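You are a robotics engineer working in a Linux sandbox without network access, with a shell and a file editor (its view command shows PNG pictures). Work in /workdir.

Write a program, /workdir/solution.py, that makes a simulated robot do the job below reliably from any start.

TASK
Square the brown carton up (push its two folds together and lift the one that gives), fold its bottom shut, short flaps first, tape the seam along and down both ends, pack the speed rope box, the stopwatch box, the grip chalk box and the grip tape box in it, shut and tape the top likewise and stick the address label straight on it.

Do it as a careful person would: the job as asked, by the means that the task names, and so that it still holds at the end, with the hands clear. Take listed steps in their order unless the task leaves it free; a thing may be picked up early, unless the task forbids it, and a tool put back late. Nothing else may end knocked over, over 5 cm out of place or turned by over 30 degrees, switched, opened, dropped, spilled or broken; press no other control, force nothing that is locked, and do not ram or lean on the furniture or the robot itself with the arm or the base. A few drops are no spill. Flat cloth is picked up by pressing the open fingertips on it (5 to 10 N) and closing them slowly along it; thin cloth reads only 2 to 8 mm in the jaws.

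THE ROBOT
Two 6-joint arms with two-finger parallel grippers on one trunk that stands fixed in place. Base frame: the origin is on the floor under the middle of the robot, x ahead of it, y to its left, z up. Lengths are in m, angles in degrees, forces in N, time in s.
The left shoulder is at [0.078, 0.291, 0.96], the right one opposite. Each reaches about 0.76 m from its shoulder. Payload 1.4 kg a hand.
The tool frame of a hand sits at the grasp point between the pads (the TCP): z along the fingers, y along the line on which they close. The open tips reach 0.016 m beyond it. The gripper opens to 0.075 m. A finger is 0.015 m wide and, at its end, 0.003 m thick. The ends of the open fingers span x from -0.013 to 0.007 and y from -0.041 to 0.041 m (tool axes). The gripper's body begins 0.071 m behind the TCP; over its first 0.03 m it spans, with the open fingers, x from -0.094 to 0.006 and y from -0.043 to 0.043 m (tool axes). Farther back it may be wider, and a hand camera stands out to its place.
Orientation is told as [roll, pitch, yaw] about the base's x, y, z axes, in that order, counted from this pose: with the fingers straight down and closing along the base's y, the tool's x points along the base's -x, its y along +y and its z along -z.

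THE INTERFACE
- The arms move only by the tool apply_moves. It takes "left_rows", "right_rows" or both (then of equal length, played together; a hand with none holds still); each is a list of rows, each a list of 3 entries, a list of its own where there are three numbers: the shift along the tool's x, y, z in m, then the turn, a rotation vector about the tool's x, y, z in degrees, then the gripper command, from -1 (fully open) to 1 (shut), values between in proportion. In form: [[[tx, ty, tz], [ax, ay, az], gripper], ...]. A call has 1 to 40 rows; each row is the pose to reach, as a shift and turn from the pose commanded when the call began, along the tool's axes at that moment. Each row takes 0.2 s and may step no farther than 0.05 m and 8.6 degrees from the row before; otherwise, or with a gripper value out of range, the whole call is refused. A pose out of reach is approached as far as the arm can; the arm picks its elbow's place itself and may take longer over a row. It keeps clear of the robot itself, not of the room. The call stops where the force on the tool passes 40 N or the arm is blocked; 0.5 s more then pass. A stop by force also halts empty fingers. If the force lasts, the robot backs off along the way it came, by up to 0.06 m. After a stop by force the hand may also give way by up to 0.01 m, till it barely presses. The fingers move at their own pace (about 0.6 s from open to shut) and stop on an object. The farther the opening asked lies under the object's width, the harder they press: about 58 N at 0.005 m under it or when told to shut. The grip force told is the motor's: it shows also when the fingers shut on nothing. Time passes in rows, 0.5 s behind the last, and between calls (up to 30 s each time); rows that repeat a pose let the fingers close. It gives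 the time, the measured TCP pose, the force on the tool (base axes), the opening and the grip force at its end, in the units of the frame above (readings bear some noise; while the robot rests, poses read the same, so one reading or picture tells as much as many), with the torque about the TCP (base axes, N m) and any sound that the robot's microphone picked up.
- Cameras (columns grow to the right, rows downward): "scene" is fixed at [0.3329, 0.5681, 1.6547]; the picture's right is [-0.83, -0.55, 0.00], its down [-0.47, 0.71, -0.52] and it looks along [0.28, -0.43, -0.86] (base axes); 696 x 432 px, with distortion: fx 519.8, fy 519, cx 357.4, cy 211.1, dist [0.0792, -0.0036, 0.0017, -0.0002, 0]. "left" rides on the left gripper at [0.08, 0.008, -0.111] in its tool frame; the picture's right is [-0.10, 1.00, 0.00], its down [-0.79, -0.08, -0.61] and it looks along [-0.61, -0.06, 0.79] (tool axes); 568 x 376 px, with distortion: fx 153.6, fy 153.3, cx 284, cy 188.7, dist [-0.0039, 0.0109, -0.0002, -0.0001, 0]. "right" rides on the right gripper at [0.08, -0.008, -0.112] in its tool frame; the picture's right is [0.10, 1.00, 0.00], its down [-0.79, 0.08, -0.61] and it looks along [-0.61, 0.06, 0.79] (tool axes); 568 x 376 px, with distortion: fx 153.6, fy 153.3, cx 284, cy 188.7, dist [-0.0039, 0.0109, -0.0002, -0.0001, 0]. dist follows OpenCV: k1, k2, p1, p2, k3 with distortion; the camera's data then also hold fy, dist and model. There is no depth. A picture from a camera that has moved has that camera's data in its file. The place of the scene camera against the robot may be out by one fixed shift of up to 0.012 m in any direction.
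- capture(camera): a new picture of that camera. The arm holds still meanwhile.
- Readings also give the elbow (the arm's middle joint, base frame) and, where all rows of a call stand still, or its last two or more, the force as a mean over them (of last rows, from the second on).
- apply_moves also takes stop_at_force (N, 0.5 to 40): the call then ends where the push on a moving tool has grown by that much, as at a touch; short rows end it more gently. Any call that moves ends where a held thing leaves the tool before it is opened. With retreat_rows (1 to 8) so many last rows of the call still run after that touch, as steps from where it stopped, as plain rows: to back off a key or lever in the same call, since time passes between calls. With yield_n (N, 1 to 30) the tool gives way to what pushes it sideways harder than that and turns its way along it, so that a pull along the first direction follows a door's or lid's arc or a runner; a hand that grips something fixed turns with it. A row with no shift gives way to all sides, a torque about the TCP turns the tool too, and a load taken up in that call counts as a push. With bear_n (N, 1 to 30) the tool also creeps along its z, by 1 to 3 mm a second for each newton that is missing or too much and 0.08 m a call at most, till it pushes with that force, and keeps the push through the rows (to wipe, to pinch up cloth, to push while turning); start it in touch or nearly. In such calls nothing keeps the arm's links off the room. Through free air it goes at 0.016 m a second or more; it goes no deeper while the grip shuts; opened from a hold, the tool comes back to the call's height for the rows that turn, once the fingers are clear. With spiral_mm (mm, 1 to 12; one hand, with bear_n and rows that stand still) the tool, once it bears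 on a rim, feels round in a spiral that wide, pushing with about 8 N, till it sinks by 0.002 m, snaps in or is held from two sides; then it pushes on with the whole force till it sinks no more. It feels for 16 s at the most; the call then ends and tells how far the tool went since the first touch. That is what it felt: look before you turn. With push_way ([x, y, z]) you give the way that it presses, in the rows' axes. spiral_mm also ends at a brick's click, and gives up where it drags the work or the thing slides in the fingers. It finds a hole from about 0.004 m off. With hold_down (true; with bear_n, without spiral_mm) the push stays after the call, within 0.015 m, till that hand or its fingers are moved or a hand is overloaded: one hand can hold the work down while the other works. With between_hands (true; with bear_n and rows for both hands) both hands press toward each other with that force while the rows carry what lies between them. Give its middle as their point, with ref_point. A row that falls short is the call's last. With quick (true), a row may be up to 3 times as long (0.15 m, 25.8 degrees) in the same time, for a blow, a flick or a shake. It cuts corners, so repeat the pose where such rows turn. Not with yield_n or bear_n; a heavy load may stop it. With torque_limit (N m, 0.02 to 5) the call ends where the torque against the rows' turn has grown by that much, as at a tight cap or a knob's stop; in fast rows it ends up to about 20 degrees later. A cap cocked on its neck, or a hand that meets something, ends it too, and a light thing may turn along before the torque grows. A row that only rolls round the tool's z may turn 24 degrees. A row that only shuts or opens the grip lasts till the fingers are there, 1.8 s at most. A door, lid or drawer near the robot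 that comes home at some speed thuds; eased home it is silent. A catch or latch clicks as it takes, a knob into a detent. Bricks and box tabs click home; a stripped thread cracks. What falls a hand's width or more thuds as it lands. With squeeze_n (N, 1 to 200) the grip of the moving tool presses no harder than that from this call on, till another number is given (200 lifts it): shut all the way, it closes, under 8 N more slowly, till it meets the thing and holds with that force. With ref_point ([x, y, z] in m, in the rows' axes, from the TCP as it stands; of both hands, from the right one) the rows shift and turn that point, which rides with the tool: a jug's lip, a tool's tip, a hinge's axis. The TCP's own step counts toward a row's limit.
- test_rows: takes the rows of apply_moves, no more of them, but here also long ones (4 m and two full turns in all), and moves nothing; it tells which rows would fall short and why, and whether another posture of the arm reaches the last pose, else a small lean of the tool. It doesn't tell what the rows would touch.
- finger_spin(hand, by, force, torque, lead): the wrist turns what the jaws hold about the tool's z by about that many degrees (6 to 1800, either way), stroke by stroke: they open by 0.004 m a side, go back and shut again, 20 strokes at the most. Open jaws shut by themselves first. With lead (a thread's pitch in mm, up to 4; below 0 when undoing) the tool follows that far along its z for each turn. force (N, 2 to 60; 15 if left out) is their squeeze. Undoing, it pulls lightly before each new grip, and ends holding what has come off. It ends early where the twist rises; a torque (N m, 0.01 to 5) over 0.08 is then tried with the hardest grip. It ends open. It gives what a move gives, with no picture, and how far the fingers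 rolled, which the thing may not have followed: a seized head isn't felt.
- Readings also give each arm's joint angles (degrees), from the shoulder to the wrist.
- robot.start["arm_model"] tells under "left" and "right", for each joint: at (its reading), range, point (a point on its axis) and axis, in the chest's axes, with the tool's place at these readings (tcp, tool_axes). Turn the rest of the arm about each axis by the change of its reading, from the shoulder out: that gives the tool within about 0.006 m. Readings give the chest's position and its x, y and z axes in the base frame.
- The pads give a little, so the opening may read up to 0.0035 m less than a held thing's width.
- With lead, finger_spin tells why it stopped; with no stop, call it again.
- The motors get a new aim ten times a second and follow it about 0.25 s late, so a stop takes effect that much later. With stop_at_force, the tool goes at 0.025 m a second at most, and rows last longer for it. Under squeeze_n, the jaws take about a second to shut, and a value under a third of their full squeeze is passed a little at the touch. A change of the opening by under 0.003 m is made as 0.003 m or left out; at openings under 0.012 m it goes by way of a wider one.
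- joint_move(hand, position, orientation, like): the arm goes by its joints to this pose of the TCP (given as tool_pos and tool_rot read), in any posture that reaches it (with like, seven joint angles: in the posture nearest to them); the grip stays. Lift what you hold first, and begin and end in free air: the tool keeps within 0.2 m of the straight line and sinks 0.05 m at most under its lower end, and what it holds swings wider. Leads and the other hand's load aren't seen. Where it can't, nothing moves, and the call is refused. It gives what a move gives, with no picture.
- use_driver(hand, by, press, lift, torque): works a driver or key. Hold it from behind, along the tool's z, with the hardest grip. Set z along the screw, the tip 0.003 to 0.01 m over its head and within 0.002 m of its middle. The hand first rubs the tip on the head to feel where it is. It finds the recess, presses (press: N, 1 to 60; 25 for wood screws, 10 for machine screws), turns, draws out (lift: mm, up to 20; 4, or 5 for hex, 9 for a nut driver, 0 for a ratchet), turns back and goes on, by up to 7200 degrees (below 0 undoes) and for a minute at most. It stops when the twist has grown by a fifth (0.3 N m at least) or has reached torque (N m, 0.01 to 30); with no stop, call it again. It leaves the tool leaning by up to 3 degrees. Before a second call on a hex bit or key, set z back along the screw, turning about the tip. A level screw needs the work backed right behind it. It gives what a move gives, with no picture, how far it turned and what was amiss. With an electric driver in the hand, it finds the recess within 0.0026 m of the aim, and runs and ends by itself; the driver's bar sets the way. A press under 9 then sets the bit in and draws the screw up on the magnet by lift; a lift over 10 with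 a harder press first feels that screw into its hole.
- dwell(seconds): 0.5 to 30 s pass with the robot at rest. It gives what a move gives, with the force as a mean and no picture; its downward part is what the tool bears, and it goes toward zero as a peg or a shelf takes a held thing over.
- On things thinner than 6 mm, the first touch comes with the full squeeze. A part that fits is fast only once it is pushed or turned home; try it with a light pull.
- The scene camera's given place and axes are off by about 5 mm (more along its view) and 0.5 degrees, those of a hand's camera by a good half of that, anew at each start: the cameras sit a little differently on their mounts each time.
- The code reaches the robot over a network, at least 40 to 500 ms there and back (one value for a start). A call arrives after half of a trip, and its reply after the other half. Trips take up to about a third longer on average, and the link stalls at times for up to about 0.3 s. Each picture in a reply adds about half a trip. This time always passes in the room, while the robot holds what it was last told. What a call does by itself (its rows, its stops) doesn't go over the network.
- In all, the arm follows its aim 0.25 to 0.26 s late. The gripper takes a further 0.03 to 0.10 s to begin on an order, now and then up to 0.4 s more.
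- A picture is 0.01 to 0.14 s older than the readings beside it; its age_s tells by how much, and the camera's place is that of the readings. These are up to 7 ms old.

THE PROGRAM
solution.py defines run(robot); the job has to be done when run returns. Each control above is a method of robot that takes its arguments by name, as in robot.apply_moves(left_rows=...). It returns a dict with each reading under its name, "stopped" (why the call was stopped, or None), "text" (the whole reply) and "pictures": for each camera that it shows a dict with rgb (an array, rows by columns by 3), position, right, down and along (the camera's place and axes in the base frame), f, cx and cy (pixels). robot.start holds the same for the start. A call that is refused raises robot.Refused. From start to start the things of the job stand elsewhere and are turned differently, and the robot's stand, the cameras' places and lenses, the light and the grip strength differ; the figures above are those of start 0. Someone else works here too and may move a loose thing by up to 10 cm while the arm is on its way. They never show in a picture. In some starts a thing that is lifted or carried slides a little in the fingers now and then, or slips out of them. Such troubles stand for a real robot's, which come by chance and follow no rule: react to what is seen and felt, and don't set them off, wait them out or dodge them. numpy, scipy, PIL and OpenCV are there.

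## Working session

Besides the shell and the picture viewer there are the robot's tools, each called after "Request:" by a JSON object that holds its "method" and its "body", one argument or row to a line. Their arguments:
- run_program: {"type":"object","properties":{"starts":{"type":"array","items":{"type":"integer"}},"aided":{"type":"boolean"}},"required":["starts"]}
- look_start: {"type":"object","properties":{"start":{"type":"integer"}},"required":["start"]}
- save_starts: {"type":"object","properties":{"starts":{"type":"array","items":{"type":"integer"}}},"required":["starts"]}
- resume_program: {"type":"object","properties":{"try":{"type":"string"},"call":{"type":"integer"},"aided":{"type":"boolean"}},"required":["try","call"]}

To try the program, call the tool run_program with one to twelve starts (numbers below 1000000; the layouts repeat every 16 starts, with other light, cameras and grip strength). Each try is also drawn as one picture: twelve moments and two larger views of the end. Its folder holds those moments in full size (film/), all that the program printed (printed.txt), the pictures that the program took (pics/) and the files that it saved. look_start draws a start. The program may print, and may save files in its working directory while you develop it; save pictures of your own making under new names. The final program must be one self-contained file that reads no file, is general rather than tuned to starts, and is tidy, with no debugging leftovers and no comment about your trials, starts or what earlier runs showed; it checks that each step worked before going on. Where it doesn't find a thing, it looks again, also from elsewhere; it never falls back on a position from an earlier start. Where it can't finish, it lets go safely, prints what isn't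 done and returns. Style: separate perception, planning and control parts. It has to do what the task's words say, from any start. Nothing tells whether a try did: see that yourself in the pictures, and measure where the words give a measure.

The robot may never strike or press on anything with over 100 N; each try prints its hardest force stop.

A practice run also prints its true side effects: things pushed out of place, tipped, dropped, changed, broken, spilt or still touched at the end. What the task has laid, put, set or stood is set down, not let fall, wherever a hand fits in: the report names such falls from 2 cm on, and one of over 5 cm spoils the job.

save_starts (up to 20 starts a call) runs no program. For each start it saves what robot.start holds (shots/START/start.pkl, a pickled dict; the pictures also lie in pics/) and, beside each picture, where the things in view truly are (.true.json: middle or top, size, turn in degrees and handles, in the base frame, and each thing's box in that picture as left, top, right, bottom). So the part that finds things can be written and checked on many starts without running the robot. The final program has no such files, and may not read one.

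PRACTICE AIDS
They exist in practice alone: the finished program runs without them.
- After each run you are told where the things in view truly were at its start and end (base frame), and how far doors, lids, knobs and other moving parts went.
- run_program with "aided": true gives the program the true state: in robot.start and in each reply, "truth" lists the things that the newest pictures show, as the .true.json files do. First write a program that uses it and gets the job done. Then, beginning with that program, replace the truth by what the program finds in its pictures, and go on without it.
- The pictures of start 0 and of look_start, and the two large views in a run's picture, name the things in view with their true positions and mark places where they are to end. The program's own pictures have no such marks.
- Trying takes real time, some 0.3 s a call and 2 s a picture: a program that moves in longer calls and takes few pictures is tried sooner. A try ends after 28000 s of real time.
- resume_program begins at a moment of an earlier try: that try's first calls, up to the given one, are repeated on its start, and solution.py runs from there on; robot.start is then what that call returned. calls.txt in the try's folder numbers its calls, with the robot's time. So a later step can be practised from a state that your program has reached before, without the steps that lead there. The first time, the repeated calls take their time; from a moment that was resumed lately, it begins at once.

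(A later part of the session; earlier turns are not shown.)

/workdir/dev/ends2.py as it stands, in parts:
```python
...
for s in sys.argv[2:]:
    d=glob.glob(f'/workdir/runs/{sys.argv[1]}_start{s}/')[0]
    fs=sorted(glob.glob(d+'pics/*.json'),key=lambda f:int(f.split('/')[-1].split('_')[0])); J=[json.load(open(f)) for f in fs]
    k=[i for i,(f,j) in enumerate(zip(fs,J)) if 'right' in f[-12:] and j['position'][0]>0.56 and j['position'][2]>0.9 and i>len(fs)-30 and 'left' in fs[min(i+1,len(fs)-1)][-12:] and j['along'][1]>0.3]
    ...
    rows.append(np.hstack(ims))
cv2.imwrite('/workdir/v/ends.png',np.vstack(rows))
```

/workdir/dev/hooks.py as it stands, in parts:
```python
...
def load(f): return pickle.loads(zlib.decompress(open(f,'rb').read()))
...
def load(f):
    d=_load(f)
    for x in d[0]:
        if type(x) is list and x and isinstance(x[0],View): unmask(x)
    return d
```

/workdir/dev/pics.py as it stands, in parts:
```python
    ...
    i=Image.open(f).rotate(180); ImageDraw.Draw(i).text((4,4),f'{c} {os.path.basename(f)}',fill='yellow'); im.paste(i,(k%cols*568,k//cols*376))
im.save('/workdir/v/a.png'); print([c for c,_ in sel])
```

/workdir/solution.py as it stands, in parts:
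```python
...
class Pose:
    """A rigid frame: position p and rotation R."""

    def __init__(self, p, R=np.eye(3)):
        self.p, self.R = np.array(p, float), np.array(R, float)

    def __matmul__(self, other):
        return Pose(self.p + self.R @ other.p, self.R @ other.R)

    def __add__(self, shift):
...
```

Request:
{"method": "run_program", "body": {
  "starts": [113,114,115,116,117,118,119]
}}

```text
start 113: the program ran to its end; ended at 2170 s after 843 calls; force stops 0; side effects: none; picture: runs/124_start113/film.png
truly, at the start (base frame, m): brown carton middle [0.435, -0.14, 0.724], turned -70.0 degrees; speed rope box middle [0.369, 0.236, 0.738], turned 163.0 degrees; brown carton inside top [0.395, -0.154, 0.8], turned -70.0 degrees; stopwatch box middle [0.359, 0.11, 0.734], turned 106.0 degrees; grip chalk box middle [0.458, 0.129, 0.738], turned -37.0 degrees; grip tape box middle [0.627, -0.068, 0.737], turned -94.0 degrees; address label middle [0.678, -0.369, 0.795], turned -96.0 degrees; brown carton back bottom flap middle [0.404, -0.31, 0.733], turned to 0.0 degrees (shut 90.0, open 0.0); brown carton front bottom flap middle [0.353, -0.169, 0.724], turned to 0.0 degrees (shut 90.0, open 0.0); brown carton left bottom flap middle [0.349, -0.144, 0.73], turned to 0.0 degrees (shut 90.0, open 0.0); brown carton right bottom flap middle [0.416, -0.332, 0.726], turned to -0.0 degrees (shut 90.0, open 0.0); brown carton back wall middle [0.485, -0.281, 0.733], turned to 178.0 degrees (shut 90.0, open 0.0); brown carton left wall middle [0.426, -0.116, 0.73], turned to 2.0 degrees (shut 90.0, open 0.0); brown carton right wall middle [0.493, -0.305, 0.726], turned to 2.0 degrees (shut 90.0, open 0.0); brown carton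 back top flap middle [0.566, -0.252, 0.733], turned to 0.0 degrees (shut 90.0, open 0.0); brown carton left top flap middle [0.504, -0.088, 0.73], turned to 0.0 degrees (shut 90.0, open 0.0)
truly, at the end (base frame, m): brown carton middle [0.48, -0.152, 0.772], turned -179.0 degrees; address label middle [0.476, -0.112, 0.822], turned -91.0 degrees; brown carton front top flap middle [0.479, -0.114, 0.82], turned to 90.3 degrees (shut 90.0, open 0.0); red tape gun middle [0.503, -0.574, 0.749], turned -4.0 degrees; brown carton right top flap middle [0.414, -0.076, 0.816], turned to 89.9 degrees (shut 90.0, open 0.0); brown carton left top flap middle [0.542, -0.074, 0.816], turned to 89.9 degrees (shut 90.0, open 0.0); brown carton right wall middle [0.376, -0.077, 0.772], turned to 89.6 degrees (shut 90.0, open 0.0); brown carton back top flap middle [0.477, -0.037, 0.82], turned to 90.2 degrees (shut 90.0, open 0.0); label feeder middle [0.718, -0.374, 0.757], turned -96.0 degrees; brown carton left wall middle [0.58, -0.073, 0.772], turned to 89.6 degrees (shut 90.0, open 0.0)
truly, parts that move: brown carton back bottom flap turns from 90 (shut) to 0 (open) degrees: 0 at the start, -13.2 to 90.3 on the way, 90 at the end; brown carton front bottom flap turns from 90 (shut) to 0 (open) degrees: 0 at the start, -7.7 to 90.3 on the way, 90 at the end; brown carton left bottom flap turns from 90 (shut) to 0 (open) degrees: 0 at the start, 0 to 132.7 on the way, 89.7 at the end; brown carton right bottom flap turns from 90 (shut) to 0 (open) degrees: -0 at the start, -0 to 137.6 on the way, 89.7 at the end; brown carton back wall turns from 90 (shut) to 0 (open) degrees: 178 at the start, 45 to 178 on the way, 90.4 at the end; brown carton left wall turns from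 90 (shut) to 0 (open) degrees: 2 at the start, 2 to 135 on the way, 89.6 at the end; brown carton right wall turns from 90 (shut) to 0 (open) degrees: 2 at the start, 2 to 135 on the way, 89.6 at the end; brown carton back top flap turns from 90 (shut) to 0 (open) degrees: 0 at the start, -123.8 to 90.3 on the way, 90.2 at the end
While trying to pack the speed rope box: the fingers met something
While trying to move the speed rope box: stopped in row 5 (left hand): the held thing left the tool; the commanded pose is now the measured one
While trying to pack the grip tape box: stopped in row 5 (right hand): the held thing left the tool; the commanded pose is now the measured one

start 114: the program ran to its end; ended at 1826 s after 713 calls; force stops 0; side effects: none; picture: runs/124_start114/film.png
truly, at the start (base frame, m): brown carton middle [0.435, -0.045, 0.724], turned -90.0 degrees; speed rope box middle [0.387, 0.276, 0.738], turned 138.0 degrees; brown carton inside top [0.393, -0.045, 0.8], turned -90.0 degrees; stopwatch box middle [0.434, 0.149, 0.734], turned 12.0 degrees; grip chalk box middle [0.543, 0.303, 0.738], turned 156.0 degrees; grip tape box middle [0.623, 0.078, 0.738], turned -139.0 degrees; address label middle [0.636, -0.31, 0.795], turned -90.0 degrees; brown carton back bottom flap middle [0.349, -0.195, 0.733], turned to 0.0 degrees (shut 90.0, open 0.0); brown carton back wall middle [0.435, -0.195, 0.733], turned to 178.0 degrees (shut 90.0, open 0.0); brown carton right bottom flap middle [0.353, -0.22, 0.726], turned to -0.0 degrees (shut 90.0, open 0.0); brown carton front bottom flap middle [0.349, -0.045, 0.724], turned to 0.0 degrees (shut 90.0, open 0.0); brown carton left bottom flap middle [0.353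, -0.02, 0.73], turned to 0.0 degrees (shut 90.0, open 0.0); brown carton right wall middle [0.435, -0.22, 0.726], turned to 2.0 degrees (shut 90.0, open 0.0); brown carton left wall middle [0.435, -0.02, 0.73], turned to 2.0 degrees (shut 90.0, open 0.0); brown carton back top flap middle [0.521, -0.195, 0.733], turned to 0.0 degrees (shut 90.0, open 0.0); brown carton right top flap middle [0.517, -0.22, 0.726], turned to -0.0 degrees (shut 90.0, open 0.0)
truly, at the end (base frame, m): brown carton middle [0.484, -0.168, 0.772], turned 180.0 degrees; address label middle [0.483, -0.126, 0.822], turned -91.0 degrees; red tape gun middle [0.466, -0.483, 0.749], turned 10.0 degrees; brown carton front top flap middle [0.484, -0.129, 0.82], turned to 90.3 degrees (shut 90.0, open 0.0); brown carton right top flap middle [0.42, -0.09, 0.816], turned to 89.9 degrees (shut 90.0, open 0.0); brown carton left top flap middle [0.548, -0.091, 0.816], turned to 89.9 degrees (shut 90.0, open 0.0); brown carton right wall middle [0.382, -0.09, 0.772], turned to 89.6 degrees (shut 90.0, open 0.0); label feeder middle [0.676, -0.31, 0.757], turned -90.0 degrees; brown carton back top flap middle [0.484, -0.052, 0.82], turned to 90.2 degrees (shut 90.0, open 0.0); brown carton left wall middle [0.586, -0.091, 0.772], turned to 89.6 degrees (shut 90.0, open 0.0)
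truly, parts that move: brown carton back bottom flap turns from 90 (shut) to 0 (open) degrees: 0 at the start, -13.3 to 90.3 on the way, 90 at the end; brown carton back wall turns from 90 (shut) to 0 (open) degrees: 178 at the start, 45 to 178 on the way, 90.4 at the end; brown carton right bottom flap turns from 90 (shut) to 0 (open) degrees: -0 at the start, -0 to 137 on the way, 89.7 at the end; brown carton front bottom flap turns from 90 (shut) to 0 (open) degrees: 0 at the start, -12.1 to 90.3 on the way, 90 at the end; brown carton left bottom flap turns from 90 (shut) to 0 (open) degrees: 0 at the start, 0 to 133.5 on the way, 89.7 at the end; brown carton right wall turns from 90 (shut) to 0 (open) degrees: 2 at the start, 2 to 135 on the way, 89.6 at the end; brown carton left wall turns from 90 (shut) to 0 (open) degrees: 2 at the start, 2 to 135 on the way, 89.6 at the end; brown carton back top flap turns from 90 (shut) to 0 (open) degrees: 0 at the start, -123.5 to 90.3 on the way, 90.2 at the end

start 115: the program ran to its end; ended at 2088 s after 803 calls; force stops 0; side effects: none; picture: runs/124_start115/film.png
truly, at the start (base frame, m): speed rope box middle [0.516, 0.324, 0.738], turned 65.0 degrees; brown carton inside top [0.441, -0.016, 0.8], turned -102.0 degrees; stopwatch box middle [0.387, 0.178, 0.735], turned 100.0 degrees; grip chalk box middle [0.701, -0.032, 0.738], turned -16.0 degrees; grip tape box middle [0.638, 0.22, 0.737], turned 117.0 degrees; address label middle [0.746, -0.263, 0.795], turned -77.0 degrees; brown carton left bottom flap middle [0.406, 0.017, 0.73], turned to 0.0 degrees (shut 90.0, open 0.0); brown carton front bottom flap middle [0.397, -0.007, 0.724], turned to 0.0 degrees (shut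 90.0, open 0.0); red tape gun middle [0.51, -0.421, 0.749], turned 1.0 degrees; brown carton left wall middle [0.487, 0.0, 0.73], turned to 2.0 degrees (shut 90.0, open 0.0); game ball middle [0.405, -0.715, 0.733], turned 90.0 degrees; brown carton right bottom flap middle [0.366, -0.179, 0.726], turned to -0.0 degrees (shut 90.0, open 0.0); brown carton back bottom flap middle [0.367, -0.153, 0.733], turned to 0.0 degrees (shut 90.0, open 0.0); brown carton right wall middle [0.446, -0.196, 0.726], turned to 2.0 degrees (shut 90.0, open 0.0); brown carton back wall middle [0.451, -0.171, 0.733], turned to 178.0 degrees (shut 90.0, open 0.0); brown carton left top flap middle [0.568, -0.017, 0.73], turned to 0.0 degrees (shut 90.0, open 0.0)
truly, at the end (base frame, m): brown carton middle [0.498, -0.138, 0.772], turned 178.0 degrees; address label middle [0.502, -0.095, 0.822], turned -94.0 degrees; red tape gun middle [0.509, -0.426, 0.749], turned 1.0 degrees; brown carton front top flap middle [0.5, -0.1, 0.82], turned to 90.2 degrees (shut 90.0, open 0.0); brown carton right top flap middle [0.438, -0.059, 0.816], turned to 89.9 degrees (shut 90.0, open 0.0); brown carton right wall middle [0.4, -0.057, 0.772], turned to 89.6 degrees (shut 90.0, open 0.0); brown carton left top flap middle [0.565, -0.064, 0.816], turned to 89.9 degrees (shut 90.0, open 0.0); game ball middle [0.405, -0.715, 0.733], turned 90.0 degrees; brown carton front bottom flap middle [0.5, -0.1, 0.724], turned to 90.0 degrees (shut 90.0, open 0.0); brown carton back top flap middle [0.503, -0.023, 0.82], turned to 90.2 degrees (shut 90.0, open 0.0)
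truly, parts that move: brown carton left bottom flap turns from 90 (shut) to 0 (open) degrees: 0 at the start, 0 to 130.2 on the way, 89.7 at the end; brown carton front bottom flap turns from 90 (shut) to 0 (open) degrees: 0 at the start, -9 to 90.3 on the way, 90 at the end; brown carton left wall turns from 90 (shut) to 0 (open) degrees: 2 at the start, 2 to 135 on the way, 89.6 at the end; brown carton right bottom flap turns from 90 (shut) to 0 (open) degrees: -0 at the start, -0 to 140.9 on the way, 89.7 at the end; brown carton back bottom flap turns from 90 (shut) to 0 (open) degrees: 0 at the start, -16.3 to 90.3 on the way, 90 at the end; brown carton right wall turns from 90 (shut) to 0 (open) degrees: 2 at the start, 2 to 135 on the way, 89.6 at the end; brown carton back wall turns from 90 (shut) to 0 (open) degrees: 178 at the start, 45 to 178 on the way, 90.4 at the end; brown carton left top flap turns from 90 (shut) to 0 (open) degrees: 0 at the start, -0.6 to 124.3 on the way, 89.9 at the end
While trying to tape the seam: stopped in row 31 (right hand): the held thing left the tool; the commanded pose is now the measured one
While trying to pack the speed rope box: the fingers did not get hold of the speed rope box

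start 116: the program ran to its end; ended at 2272 s after 913 calls; force stops 0; side effects: none; picture: runs/124_start116/film.png
truly, at the start (base frame, m): speed rope box middle [0.462, 0.234, 0.738], turned -10.0 degrees; brown carton inside top [0.477, -0.112, 0.8], turned -96.0 degrees; stopwatch box middle [0.499, 0.11, 0.734], turned 5.0 degrees; grip chalk box middle [0.677, 0.211, 0.738], turned -171.0 degrees; grip tape box middle [0.669, 0.11, 0.737], turned -22.0 degrees; address label middle [0.768, -0.39, 0.795], turned -82.0 degrees; brown carton back bottom flap middle [0.418, -0.257, 0.733], turned to 0.0 degrees (shut 90.0, open 0.0); brown carton front bottom flap middle [0.433, -0.108, 0.724], turned to 0.0 degrees (shut 90.0, open 0.0); brown carton left bottom flap middle [0.44, -0.083, 0.73], turned to 0.0 degrees (shut 90.0, open 0.0); brown carton right bottom flap middle [0.42, -0.283, 0.726], turned to -0.0 degrees (shut 90.0, open 0.0); brown carton back wall middle [0.504, -0.266, 0.733], turned to 178.0 degrees (shut 90.0, open 0.0); brown carton left wall middle [0.522, -0.092, 0.73], turned to 2.0 degrees (shut 90.0, open 0.0); brown carton right wall middle [0.502, -0.291, 0.726], turned to 2.0 degrees (shut 90.0, open 0.0); brown carton back top flap middle [0.59, -0.275, 0.733], turned to 0.0 degrees (shut 90.0, open 0.0); brown carton left top flap middle [0.604, -0.1, 0.73], turned to 0.0 degrees (shut 90.0, open 0.0); brown carton front top flap middle [0.605, -0.125, 0.724], turned to 0.0 degrees (shut 90.0, open 0.0)
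truly, at the end (base frame, m): brown carton middle [0.488, -0.148, 0.772], turned -179.0 degrees; address label middle [0.492, -0.104, 0.822], turned -91.0 degrees; red tape gun middle [0.556, -0.495, 0.749], turned 7.0 degrees; brown carton front top flap middle [0.488, -0.11, 0.82], turned to 90.2 degrees (shut 90.0, open 0.0); brown carton right top flap middle [0.423, -0.072, 0.816], turned to 89.9 degrees (shut 90.0, open 0.0); brown carton right wall middle [0.385, -0.073, 0.772], turned to 89.3 degrees (shut 90.0, open 0.0); brown carton left top flap middle [0.551, -0.071, 0.816], turned to 89.9 degrees (shut 90.0, open 0.0); brown carton back top flap middle [0.486, -0.033, 0.82], turned to 90.2 degrees (shut 90.0, open 0.0)
truly, parts that move: brown carton back bottom flap turns from 90 (shut) to 0 (open) degrees: 0 at the start, -11.7 to 90.3 on the way, 90 at the end; brown carton front bottom flap turns from 90 (shut) to 0 (open) degrees: 0 at the start, -9.4 to 90.3 on the way, 90 at the end; brown carton left bottom flap turns from 90 (shut) to 0 (open) degrees: 0 at the start, 0 to 130.9 on the way, 89.7 at the end; brown carton right bottom flap turns from 90 (shut) to 0 (open) degrees: -0 at the start, -0 to 136.2 on the way, 89.7 at the end; brown carton back wall turns from 90 (shut) to 0 (open) degrees: 178 at the start, 45 to 178 on the way, 90.7 at the end; brown carton left wall turns from 90 (shut) to 0 (open) degrees: 2 at the start, 2 to 135 on the way, 89.3 at the end; brown carton right wall turns from 90 (shut) to 0 (open) degrees: 2 at the start, 2 to 135 on the way, 89.3 at the end; brown carton back top flap turns from 90 (shut) to 0 (open) degrees: 0 at the start, -125.5 to 90.3 on the way, 90.2 at the end
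While trying to move the stopwatch box: the fingers did not get hold of the stopwatch box
While trying to pack the grip chalk box: stopped in row 9 (right hand): the held thing left the tool; the commanded pose is now the measured one
While trying to pack the grip chalk box: the grip chalk box has been moved
While trying to pack the grip chalk box: the fingers did not get hold of the grip chalk box
While trying to pack the grip chalk box: the grip chalk box has been moved
While trying to pack the grip chalk box: the fingers did not get hold of the grip chalk box
While trying to pack the grip tape box: stopped in row 6 (right hand): the held thing left the tool; the commanded pose is now the measured one

start 117: the program ran to its end; ended at 2225 s after 745 calls; force stops 0; side effects: none; picture: runs/124_start117/film.png
truly, at the start (base frame, m): speed rope box middle [0.364, 0.33, 0.738], turned 129.0 degrees; brown carton inside top [0.367, -0.01, 0.8], turned -109.0 degrees; stopwatch box middle [0.37, 0.187, 0.735], turned 110.0 degrees; grip chalk box middle [0.507, 0.194, 0.738], turned -17.0 degrees; grip tape box middle [0.543, 0.324, 0.737], turned 36.0 degrees; address label middle [0.619, -0.237, 0.795], turned -106.0 degrees; red tape gun middle [0.484, -0.461, 0.749], turned -6.0 degrees; brown carton left bottom flap middle [0.337, 0.027, 0.73], turned to 0.0 degrees (shut 90.0, open 0.0); brown carton front bottom flap middle [0.325, 0.005, 0.724], turned to 0.0 degrees (shut 90.0, open 0.0); brown carton right wall middle [0.348, -0.189, 0.726], turned to 2.0 degrees (shut 90.0, open 0.0); brown carton left wall middle [0.415, 0.0, 0.73], turned to 2.0 degrees (shut 90.0, open 0.0); brown carton right top flap middle [0.426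, -0.216, 0.726], turned to -0.0 degrees (shut 90.0, open 0.0); brown carton back wall middle [0.357, -0.165, 0.733], turned to 178.0 degrees (shut 90.0, open 0.0); brown carton right bottom flap middle [0.271, -0.162, 0.726], turned to -0.0 degrees (shut 90.0, open 0.0); brown carton back top flap middle [0.438, -0.194, 0.733], turned to 0.0 degrees (shut 90.0, open 0.0); game ball middle [0.305, -0.715, 0.733], turned 90.0 degrees
truly, at the end (base frame, m): brown carton middle [0.46, -0.048, 0.772], turned 178.0 degrees; address label middle [0.461, -0.008, 0.822], turned -93.0 degrees; red tape gun middle [0.482, -0.467, 0.749], turned -6.0 degrees; brown carton back wall middle [0.465, 0.106, 0.772], turned to 90.5 degrees (shut 90.0, open 0.0); brown carton back top flap middle [0.463, 0.068, 0.82], turned to 90.1 degrees (shut 90.0, open 0.0); label feeder middle [0.658, -0.248, 0.757], turned -106.0 degrees; brown carton right top flap middle [0.399, 0.032, 0.816], turned to 89.8 degrees (shut 90.0, open 0.0); brown carton front top flap middle [0.462, -0.009, 0.82], turned to 90.2 degrees (shut 90.0, open 0.0); brown carton right wall middle [0.361, 0.033, 0.772], turned to 89.5 degrees (shut 90.0, open 0.0); brown carton left top flap middle [0.526, 0.027, 0.816], turned to 89.8 degrees (shut 90.0, open 0.0); game ball middle [0.305, -0.715, 0.733], turned 90.0 degrees
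truly, parts that move: brown carton left bottom flap turns from 90 (shut) to 0 (open) degrees: 0 at the start, 0 to 131.8 on the way, 89.7 at the end; brown carton front bottom flap turns from 90 (shut) to 0 (open) degrees: 0 at the start, -9.6 to 90.3 on the way, 90 at the end; brown carton right wall turns from 90 (shut) to 0 (open) degrees: 2 at the start, 2 to 135 on the way, 89.5 at the end; brown carton left wall turns from 90 (shut) to 0 (open) degrees: 2 at the start, 2 to 135 on the way, 89.5 at the end; brown carton right top flap turns from 90 (shut) to 0 (open) degrees: -0 at the start, -2.3 to 130.8 on the way, 89.8 at the end; brown carton back wall turns from 90 (shut) to 0 (open) degrees: 178 at the start, 45 to 178 on the way, 90.5 at the end; brown carton right bottom flap turns from 90 (shut) to 0 (open) degrees: -0 at the start, -0 to 139.9 on the way, 89.7 at the end; brown carton back top flap turns from 90 (shut) to 0 (open) degrees: 0 at the start, -122.5 to 90.3 on the way, 90.1 at the end
While trying to move the grip tape box: the grip tape box has been moved

start 118: the program ran to its end; ended at 2044 s after 789 calls; force stops 0; side effects: none; picture: runs/124_start118/film.png
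truly, at the start (base frame, m): brown carton middle [0.398, 0.011, 0.724], turned -75.0 degrees; speed rope box middle [0.458, 0.352, 0.738], turned 28.0 degrees; brown carton inside top [0.357, 0.001, 0.8], turned -75.0 degrees; stopwatch box middle [0.324, 0.199, 0.734], turned -13.0 degrees; grip chalk box middle [0.277, 0.293, 0.738], turned 153.0 degrees; grip tape box middle [0.486, 0.231, 0.737], turned 42.0 degrees; address label middle [0.658, -0.239, 0.795], turned -85.0 degrees; brown carton front bottom flap middle [0.314, -0.01, 0.724], turned to 0.0 degrees (shut 90.0, open 0.0); brown carton left bottom flap middle [0.312, 0.015, 0.73], turned to 0.0 degrees (shut 90.0, open 0.0); brown carton back bottom flap middle [0.352, -0.155, 0.733], turned to 0.0 degrees (shut 90.0, open 0.0); brown carton left wall middle [0.392, 0.036, 0.73], turned to 2.0 degrees (shut 90.0, open 0.0); brown carton back wall middle [0.436, -0.134, 0.733], turned to 178.0 degrees (shut 90.0, open 0.0); brown carton left top flap middle [0.471, 0.057, 0.73], turned to 0.0 degrees (shut 90.0, open 0.0); brown carton front top flap middle [0.481, 0.033, 0.724], turned to 0.0 degrees (shut 90.0, open 0.0); brown carton back top flap middle [0.519, -0.112, 0.733], turned to 0.0 degrees (shut 90.0, open 0.0); red tape gun middle [0.401, -0.421, 0.749], turned 11.0 degrees
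truly, at the end (base frame, m): brown carton middle [0.47, -0.128, 0.772], turned -178.0 degrees; address label middle [0.47, -0.086, 0.822], turned -90.0 degrees; red tape gun middle [0.4, -0.423, 0.749], turned 10.0 degrees; brown carton front top flap middle [0.469, -0.089, 0.82], turned to 90.2 degrees (shut 90.0, open 0.0); brown carton right top flap middle [0.403, -0.052, 0.816], turned to 89.9 degrees (shut 90.0, open 0.0); brown carton right wall middle [0.365, -0.053, 0.772], turned to 89.6 degrees (shut 90.0, open 0.0); brown carton left top flap middle [0.531, -0.049, 0.816], turned to 89.9 degrees (shut 90.0, open 0.0); label feeder middle [0.699, -0.236, 0.757], turned -85.0 degrees; brown carton back top flap middle [0.466, -0.012, 0.82], turned to 90.2 degrees (shut 90.0, open 0.0); game ball middle [0.305, -0.715, 0.733], turned 90.0 degrees
truly, parts that move: brown carton front bottom flap turns from 90 (shut) to 0 (open) degrees: 0 at the start, -8.7 to 90.3 on the way, 90 at the end; brown carton left bottom flap turns from 90 (shut) to 0 (open) degrees: 0 at the start, 0 to 133.6 on the way, 89.7 at the end; brown carton back bottom flap turns from 90 (shut) to 0 (open) degrees: 0 at the start, -12.7 to 90.3 on the way, 90 at the end; brown carton left wall turns from 90 (shut) to 0 (open) degrees: 2 at the start, 2 to 135 on the way, 89.6 at the end; brown carton back wall turns from 90 (shut) to 0 (open) degrees: 178 at the start, 45 to 178 on the way, 90.4 at the end; brown carton left top flap turns from 90 (shut) to 0 (open) degrees: 0 at the start, 0 to 125.4 on the way, 89.9 at the end; brown carton front top flap turns from 90 (shut) to 0 (open) degrees: 0 at the start, -119.7 to 90.3 on the way, 90.2 at the end; brown carton back top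 flap turns from 90 (shut) to 0 (open) degrees: 0 at the start, -123.1 to 90.3 on the way, 90.2 at the end
While trying to pack the grip tape box: the fingers met something

start 119: the program ran to its end; ended at 1859 s after 733 calls; force stops 0; side effects: none; picture: runs/124_start119/film.png
truly, at the start (base frame, m): brown carton middle [0.366, 0.0, 0.724], turned -72.0 degrees; speed rope box middle [0.294, 0.314, 0.738], turned -157.0 degrees; brown carton inside top [0.326, -0.013, 0.8], turned -72.0 degrees; stopwatch box middle [0.599, 0.152, 0.734], turned 96.0 degrees; grip chalk box middle [0.424, 0.281, 0.738], turned -72.0 degrees; grip tape box middle [0.587, 0.332, 0.737], turned -101.0 degrees; address label middle [0.627, -0.277, 0.795], turned -103.0 degrees; brown carton right bottom flap middle [0.342, -0.192, 0.726], turned to -0.0 degrees (shut 90.0, open 0.0); red tape gun middle [0.518, -0.465, 0.749], turned 2.0 degrees; brown carton back bottom flap middle [0.331, -0.169, 0.733], turned to 0.0 degrees (shut 90.0, open 0.0); brown carton left wall middle [0.358, 0.024, 0.73], turned to 2.0 degrees (shut 90.0, open 0.0); brown carton left top flap middle [0.436, 0.05, 0.73], turned to 0.0 degrees (shut 90.0, open 0.0); game ball middle [0.305, -0.715, 0.733], turned 90.0 degrees; brown carton left bottom flap middle [0.28, -0.002, 0.73], turned to 0.0 degrees (shut 90.0, open 0.0); brown carton back wall middle [0.413, -0.142, 0.733], turned to 178.0 degrees (shut 90.0, open 0.0); brown carton front top flap middle [0.448, 0.027, 0.724], turned to 0.0 degrees (shut 90.0, open 0.0)
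truly, at the end (base frame, m): brown carton middle [0.467, -0.105, 0.772], turned -178.0 degrees; address label middle [0.467, -0.065, 0.822], turned -90.0 degrees; red tape gun middle [0.521, -0.47, 0.749], turned 3.0 degrees; brown carton front top flap middle [0.466, -0.067, 0.82], turned to 90.3 degrees (shut 90.0, open 0.0); label feeder middle [0.666, -0.286, 0.757], turned -103.0 degrees; brown carton right top flap middle [0.401, -0.03, 0.816], turned to 89.9 degrees (shut 90.0, open 0.0); brown carton left top flap middle [0.528, -0.026, 0.816], turned to 89.9 degrees (shut 90.0, open 0.0); brown carton back wall middle [0.462, 0.049, 0.772], turned to 90.4 degrees (shut 90.0, open 0.0); brown carton right wall middle [0.363, -0.031, 0.772], turned to 89.6 degrees (shut 90.0, open 0.0); brown carton back top flap middle [0.463, 0.01, 0.82], turned to 90.2 degrees (shut 90.0, open 0.0); game ball middle [0.305, -0.715, 0.733], turned 90.0 degrees
truly, parts that move: brown carton right bottom flap turns from 90 (shut) to 0 (open) degrees: -0 at the start, -0 to 132.8 on the way, 89.7 at the end; brown carton back bottom flap turns from 90 (shut) to 0 (open) degrees: 0 at the start, -14.8 to 90.3 on the way, 90 at the end; brown carton left wall turns from 90 (shut) to 0 (open) degrees: 2 at the start, 2 to 135 on the way, 89.6 at the end; brown carton left top flap turns from 90 (shut) to 0 (open) degrees: 0 at the start, 0 to 123.8 on the way, 89.9 at the end; brown carton left bottom flap turns from 90 (shut) to 0 (open) degrees: 0 at the start, 0 to 132.6 on the way, 89.7 at the end; brown carton back wall turns from 90 (shut) to 0 (open) degrees: 178 at the start, 45 to 178 on the way, 90.4 at the end; brown carton front top flap turns from 90 (shut) to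 0 (open) degrees: 0 at the start, -126.9 to 90.3 on the way, 90.3 at the end; brown carton back top flap turns from 90 (shut) to 0 (open) degrees: 0 at the start, -125.5 to 90.3 on the way, 90.2 at the end
```

```bash
cd /workdir; cmp solution.py /tmp/solution_123.py && echo same; cat > dev/final.py <<'E'
"""per start: the tape check of the top (far end, near end), the last look inside, the label; usage: final.py RUN starts..."""
import glob,json,sys,numpy as np,cv2
def crop(f,j,pt,w=130,h=95):
    c=np.array([j['right'],j['down'],j['along']])@(np.array(pt)-j['position']); u=(int(j['cx']+j['f']*c[0]/c[2]),int(j['cy']+j['f']*c[1]/c[2]))
    im=cv2.copyMakeBorder(cv2.imread(f[:-4]+'png'),400,400,400,400,0); u=np.clip(u,0,(568,376))+400
    return cv2.rotate(im[u[1]-h:u[1]+h,u[0]-w:u[0]+w].copy(),cv2.ROTATE_180)
rows=[]
for s in sys.argv[2:]:
    d=glob.glob(f'/workdir/runs/{sys.argv[1]}_start{s}/')[0]
    fs=sorted(glob.glob(d+'pics/*.json'),key=lambda f:int(f.split('/')[-1].split('_')[0])); J=[json.load(open(f)) for f in fs]
    far=[i for i,(f,j) in enumerate(zip(fs,J)) if i>27 and 'right' in f[-12:] and j['position'][0]>0.56 and j['position'][2]>0.9 and j['along'][1]>0.3 and i+1<len(fs) and 'left' in fs[i+1][-12:]]
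    top=[i for i in far if i>len(fs)-30 and i<len(fs)-7]; bot=[i for i in far if J[i]['position'][2]>1.04 and i<len(fs)-50]
    print(s,len(fs),top,bot,[np.round(J[i]['position'],2).tolist() for i in bot])
    t=top[0]; b=bot[-1] if bot else 0
    ims=[crop(fs[b],J[b],(0.54,-0.09,0.87)),crop(fs[b+1],J[b+1],(0.45,-0.04,0.88)),crop(fs[t],J[t],(0.54,-0.09,0.79)),crop(fs[t+1],J[t+1],(0.44,-0.03,0.8)),crop(fs[-2],J[-2],(0.48,-0.08,0.82))]
    for im in ims: cv2.putText(im,s,(2,14),0,0.5,(0,255,255),1)
    rows.append(np.hstack(ims))
cv2.imwrite('/workdir/v/ends.png',np.vstack(rows))
E
python dev/final.py 124 113 114 115 116 117 118 119
```

```text
same
113 172 [159] [] []
114 139 [127] [68] [[0.66, -0.33, 1.04]]
115 158 [144] [] []
116 190 [179] [] []
117 150 [138] [74] [[0.66, -0.32, 1.04]]
118 168 [157] [75] [[0.65, -0.33, 1.04]]
119 146 [135] [] []
```

```bash
cd /workdir; sed -i "s/J\[i\]\['position'\]\[2\]>1.04 and i<len(fs)-50/J[i]['position'][2]>0.97 and J[i]['position'][1]<-0.2 and 45<i<len(fs)-50/; s/b=bot\[-1\] if bot/b=bot[0] if bot/" dev/final.py; python dev/final.py 124 113 114 115 116 117 118 119
```

```text
113 172 [159] [77] [[0.66, -0.31, 1.03]]
114 139 [127] [68] [[0.66, -0.33, 1.04]]
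115 158 [144] [75] [[0.65, -0.33, 1.04]]
116 190 [179] [77] [[0.65, -0.32, 1.03]]
117 150 [138] [74] [[0.66, -0.32, 1.04]]
118 168 [157] [75] [[0.65, -0.33, 1.04]]
119 146 [135] [76] [[0.58, -0.23, 1.0]]
```

View /workdir/v/ends.png

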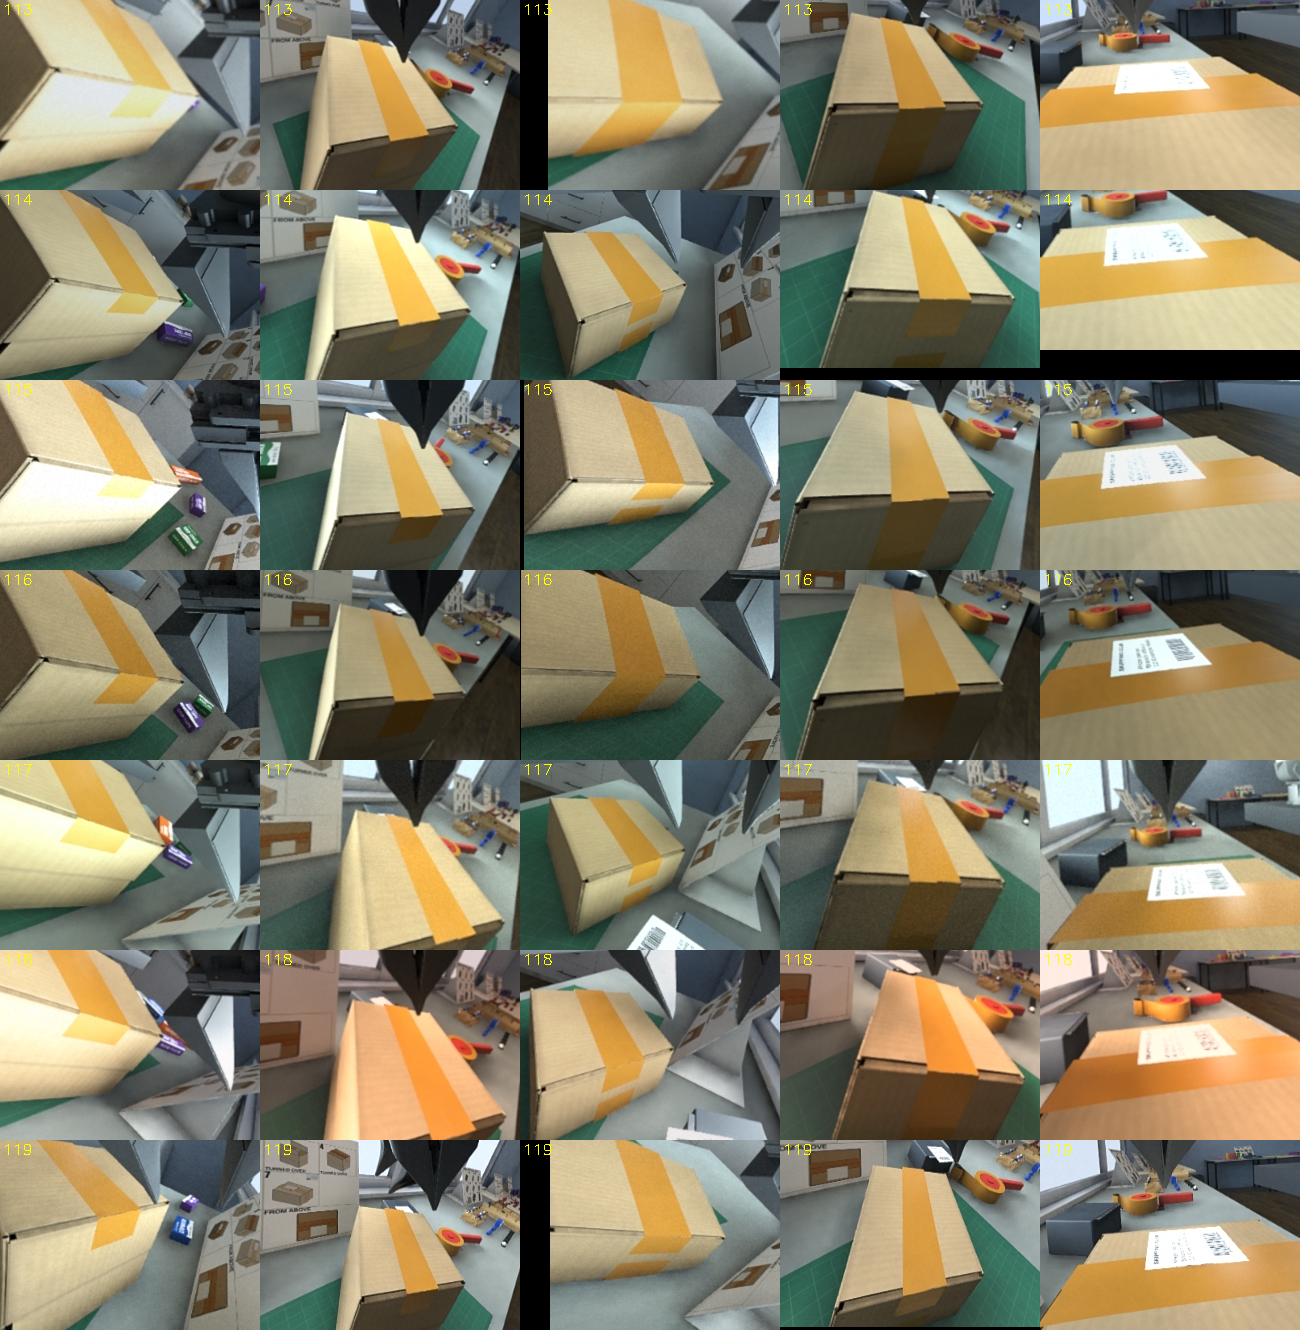

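```bash
cd /workdir; cat > dev/inside.py <<'E'
"""the last look into the carton of each try; usage: inside.py RUN..."""
import glob,json,sys,numpy as np,cv2
ims=[]
for d in sorted(sum((glob.glob(f'/workdir/runs/{r}_start*/') for r in sys.argv[1:]),[])):
    fs=sorted(glob.glob(d+'pics/*.json'),key=lambda f:int(f.split('/')[-1].split('_')[0])); J=[json.load(open(f)) for f in fs]
    def score(i):
        im=cv2.imread(fs[i][:-4]+'png'); h=cv2.cvtColor(im,cv2.COLOR_BGR2HSV); blue=(abs(h[...,0].astype(int)-108)<10)&(h[...,1]>130)
        return blue
    k=[i for i,(f,j) in enumerate(zip(fs,J)) if 'right' in f[-12:] and len(fs)-48<i<len(fs)-18 and j['along'][2]<-0.6 and j['position'][2]>0.93 and j['position'][0]<0.47 and abs(j['along'][1])<0.35 and j['position'][1]>-0.33]
    i=k[-1]; print(d[-9:],len(fs),k,np.round(J[i]['position'],2),np.round(J[i]['along'],2))
    im=cv2.rotate(cv2.imread(fs[i][:-4]+'png'),cv2.ROTATE_180)[90:376,114:454].copy(); cv2.putText(im,d.split('start')[-1][:-1],(2,14),0,0.5,(0,255,255),1); ims.append(im)
cv2.imwrite('/workdir/v/a.png',np.vstack([np.hstack(ims[i:i+4]) for i in range(0,len(ims),4)]))
E
python dev/inside.py 123 124; python dev/final.py 123 112 136 137 138 139 140 141 142 143
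```

```text
start112/ 161 [115, 120, 129, 135, 137, 139] [ 0.35 -0.23  1.06] [ 0.59  0.22 -0.78]
start136/ 154 [114, 123] [0.26 0.1  0.94] [ 0.74  0.01 -0.67]
start137/ 163 [117, 126, 128, 131, 137, 143] [ 0.35 -0.24  0.97] [ 0.63  0.23 -0.74]
start138/ 159 [127] [0.27 0.   0.95] [ 0.69  0.08 -0.72]
start139/ 148 [106, 117, 123, 127] [ 0.35 -0.23  1.07] [ 0.57  0.24 -0.78]
start140/ 150 [107, 112, 119, 125, 129] [ 0.35 -0.22  1.06] [ 0.6   0.21 -0.77]
start141/ 140 [93, 100, 109] [0.25 0.11 0.94] [ 0.73  0.1  -0.67]
start142/ 155 [110, 123] [0.3  0.02 0.94] [ 0.72  0.08 -0.69]
start143/ 159 [113, 118, 127] [0.26 0.02 0.94] [ 0.72  0.04 -0.7 ]
start113/ 172 [125, 130, 139, 145, 149] [ 0.35 -0.22  1.06] [ 0.58  0.24 -0.77]
start114/ 139 [98, 107, 113, 117] [ 0.34 -0.18  0.98] [ 0.72  0.05 -0.69]
start115/ 158 [113, 122, 128] [ 0.27 -0.25  1.02] [ 0.66  0.24 -0.71]
start116/ 190 [143, 150, 159] [0.31 0.01 0.94] [ 0.7   0.04 -0.71]
start117/ 150 [109, 118, 124] [ 0.27 -0.25  1.02] [ 0.66  0.24 -0.71]
start118/ 168 [121, 124, 137, 143, 147] [ 0.33 -0.18  0.98] [ 0.74  0.02 -0.68]
start119/ 146 [99, 106, 115, 125] [ 0.35 -0.22  1.07] [ 0.6   0.2  -0.77]
112 161 [149] [73] [[0.66, -0.31, 1.05]]
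136 154 [143] [79] [[0.58, -0.25, 0.99]]
137 163 [151] [75] [[0.66, -0.33, 1.05]]
138 159 [147] [81] [[0.65, -0.33, 1.04]]
139 148 [137] [74] [[0.66, -0.32, 1.05]]
140 150 [139] [72] [[0.66, -0.31, 1.04]]
141 140 [129] [70] [[0.66, -0.31, 1.05]]
142 155 [143] [74] [[0.66, -0.32, 1.05]]
143 159 [147] [74] [[0.65, -0.32, 1.04]]
```

View /workdir/v/a.png

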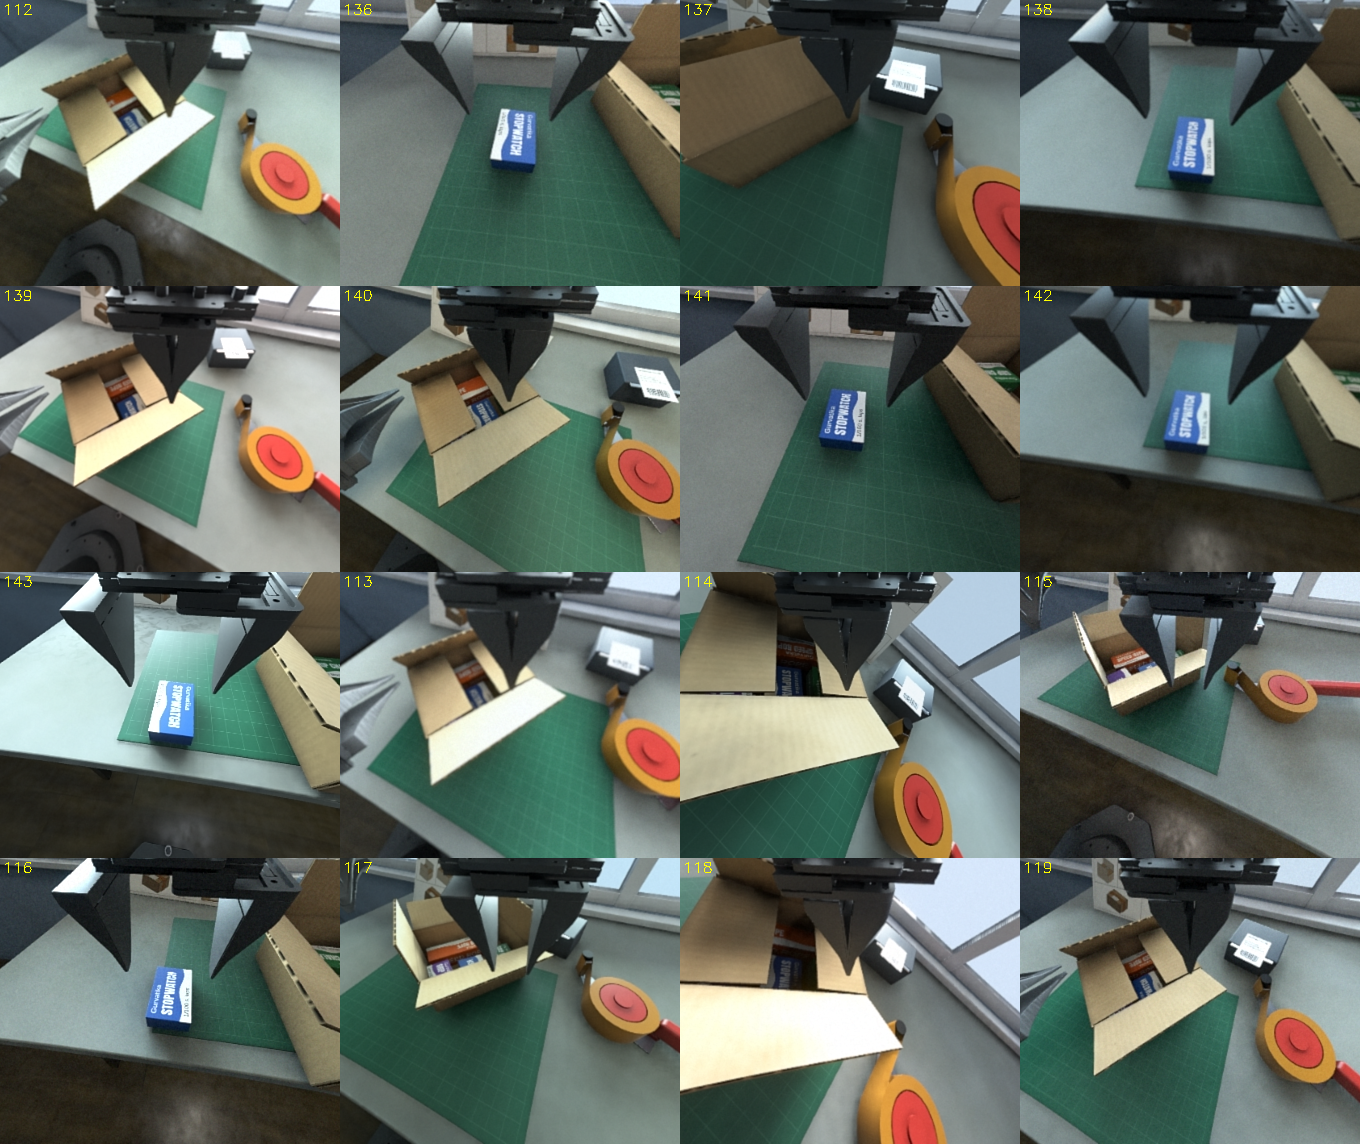

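View /workdir/v/ends.png

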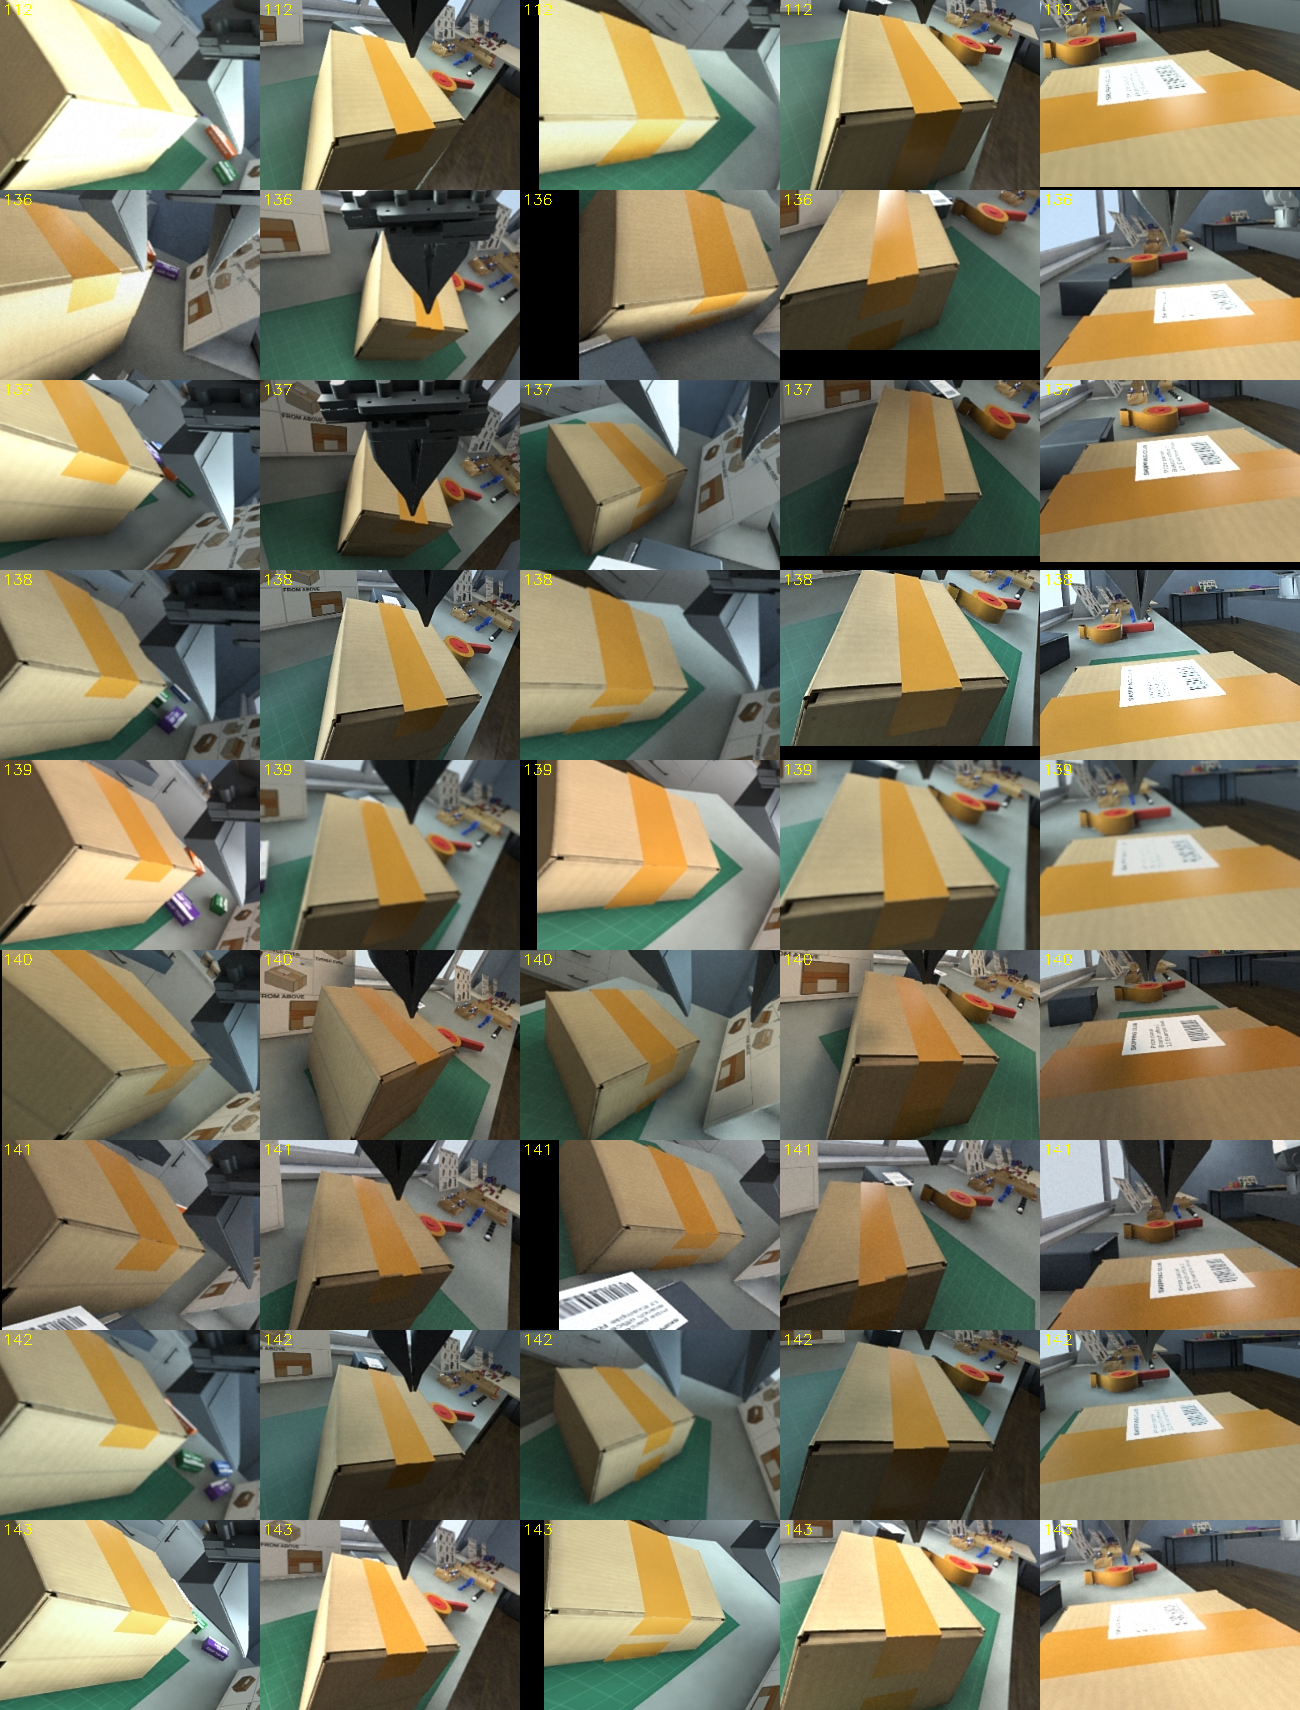

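```bash
cd /workdir; python - <<'E'
import glob,json,numpy as np
d='runs/123_start141/'
fs=sorted(glob.glob(d+'pics/*.json'),key=lambda f:int(f.split('/')[-1].split('_')[0]))
for i,f in enumerate(fs):
    j=json.load(open(f))
    if 92<i<122 and 'right' in f[-12:]: print(i,np.round(j['position'],2),np.round(j['along'],2),np.round(j['down'],2))
E
```

```text
93 [0.24 0.12 0.95] [ 0.74  0.12 -0.66] [0.66 0.06 0.75]
94 [ 0.41 -0.01  1.05] [ 0.21 -0.69 -0.69] [ 0.16 -0.67  0.72]
96 [ 0.4  -0.03  1.03] [ 0.2  -0.7  -0.69] [ 0.16 -0.67  0.72]
100 [0.25 0.11 0.94] [ 0.75  0.13 -0.65] [0.65 0.06 0.76]
101 [ 0.38 -0.02  1.05] [ 0.21 -0.69 -0.69] [ 0.16 -0.67  0.72]
103 [ 0.4  -0.03  1.03] [ 0.21 -0.69 -0.69] [ 0.17 -0.67  0.72]
105 [ 0.4  -0.03  1.03] [ 0.21 -0.69 -0.69] [ 0.16 -0.67  0.72]
109 [0.25 0.11 0.94] [ 0.73  0.1  -0.67] [0.67 0.07 0.74]
110 [ 0.4  -0.01  1.04] [ 0.21 -0.69 -0.69] [ 0.16 -0.67  0.73]
112 [ 0.4  -0.03  1.03] [ 0.21 -0.69 -0.69] [ 0.17 -0.67  0.72]
115 [ 0.33 -0.14  0.99] [ 0.82  0.54 -0.18] [0.12 0.14 0.98]
117 [ 0.33 -0.14  0.98] [ 0.82  0.54 -0.18] [0.12 0.14 0.98]
119 [ 0.33 -0.14  0.99] [ 0.81  0.56 -0.18] [0.12 0.16 0.98]
121 [ 0.33 -0.14  0.98] [ 0.81  0.56 -0.18] [0.11 0.16 0.98]
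```

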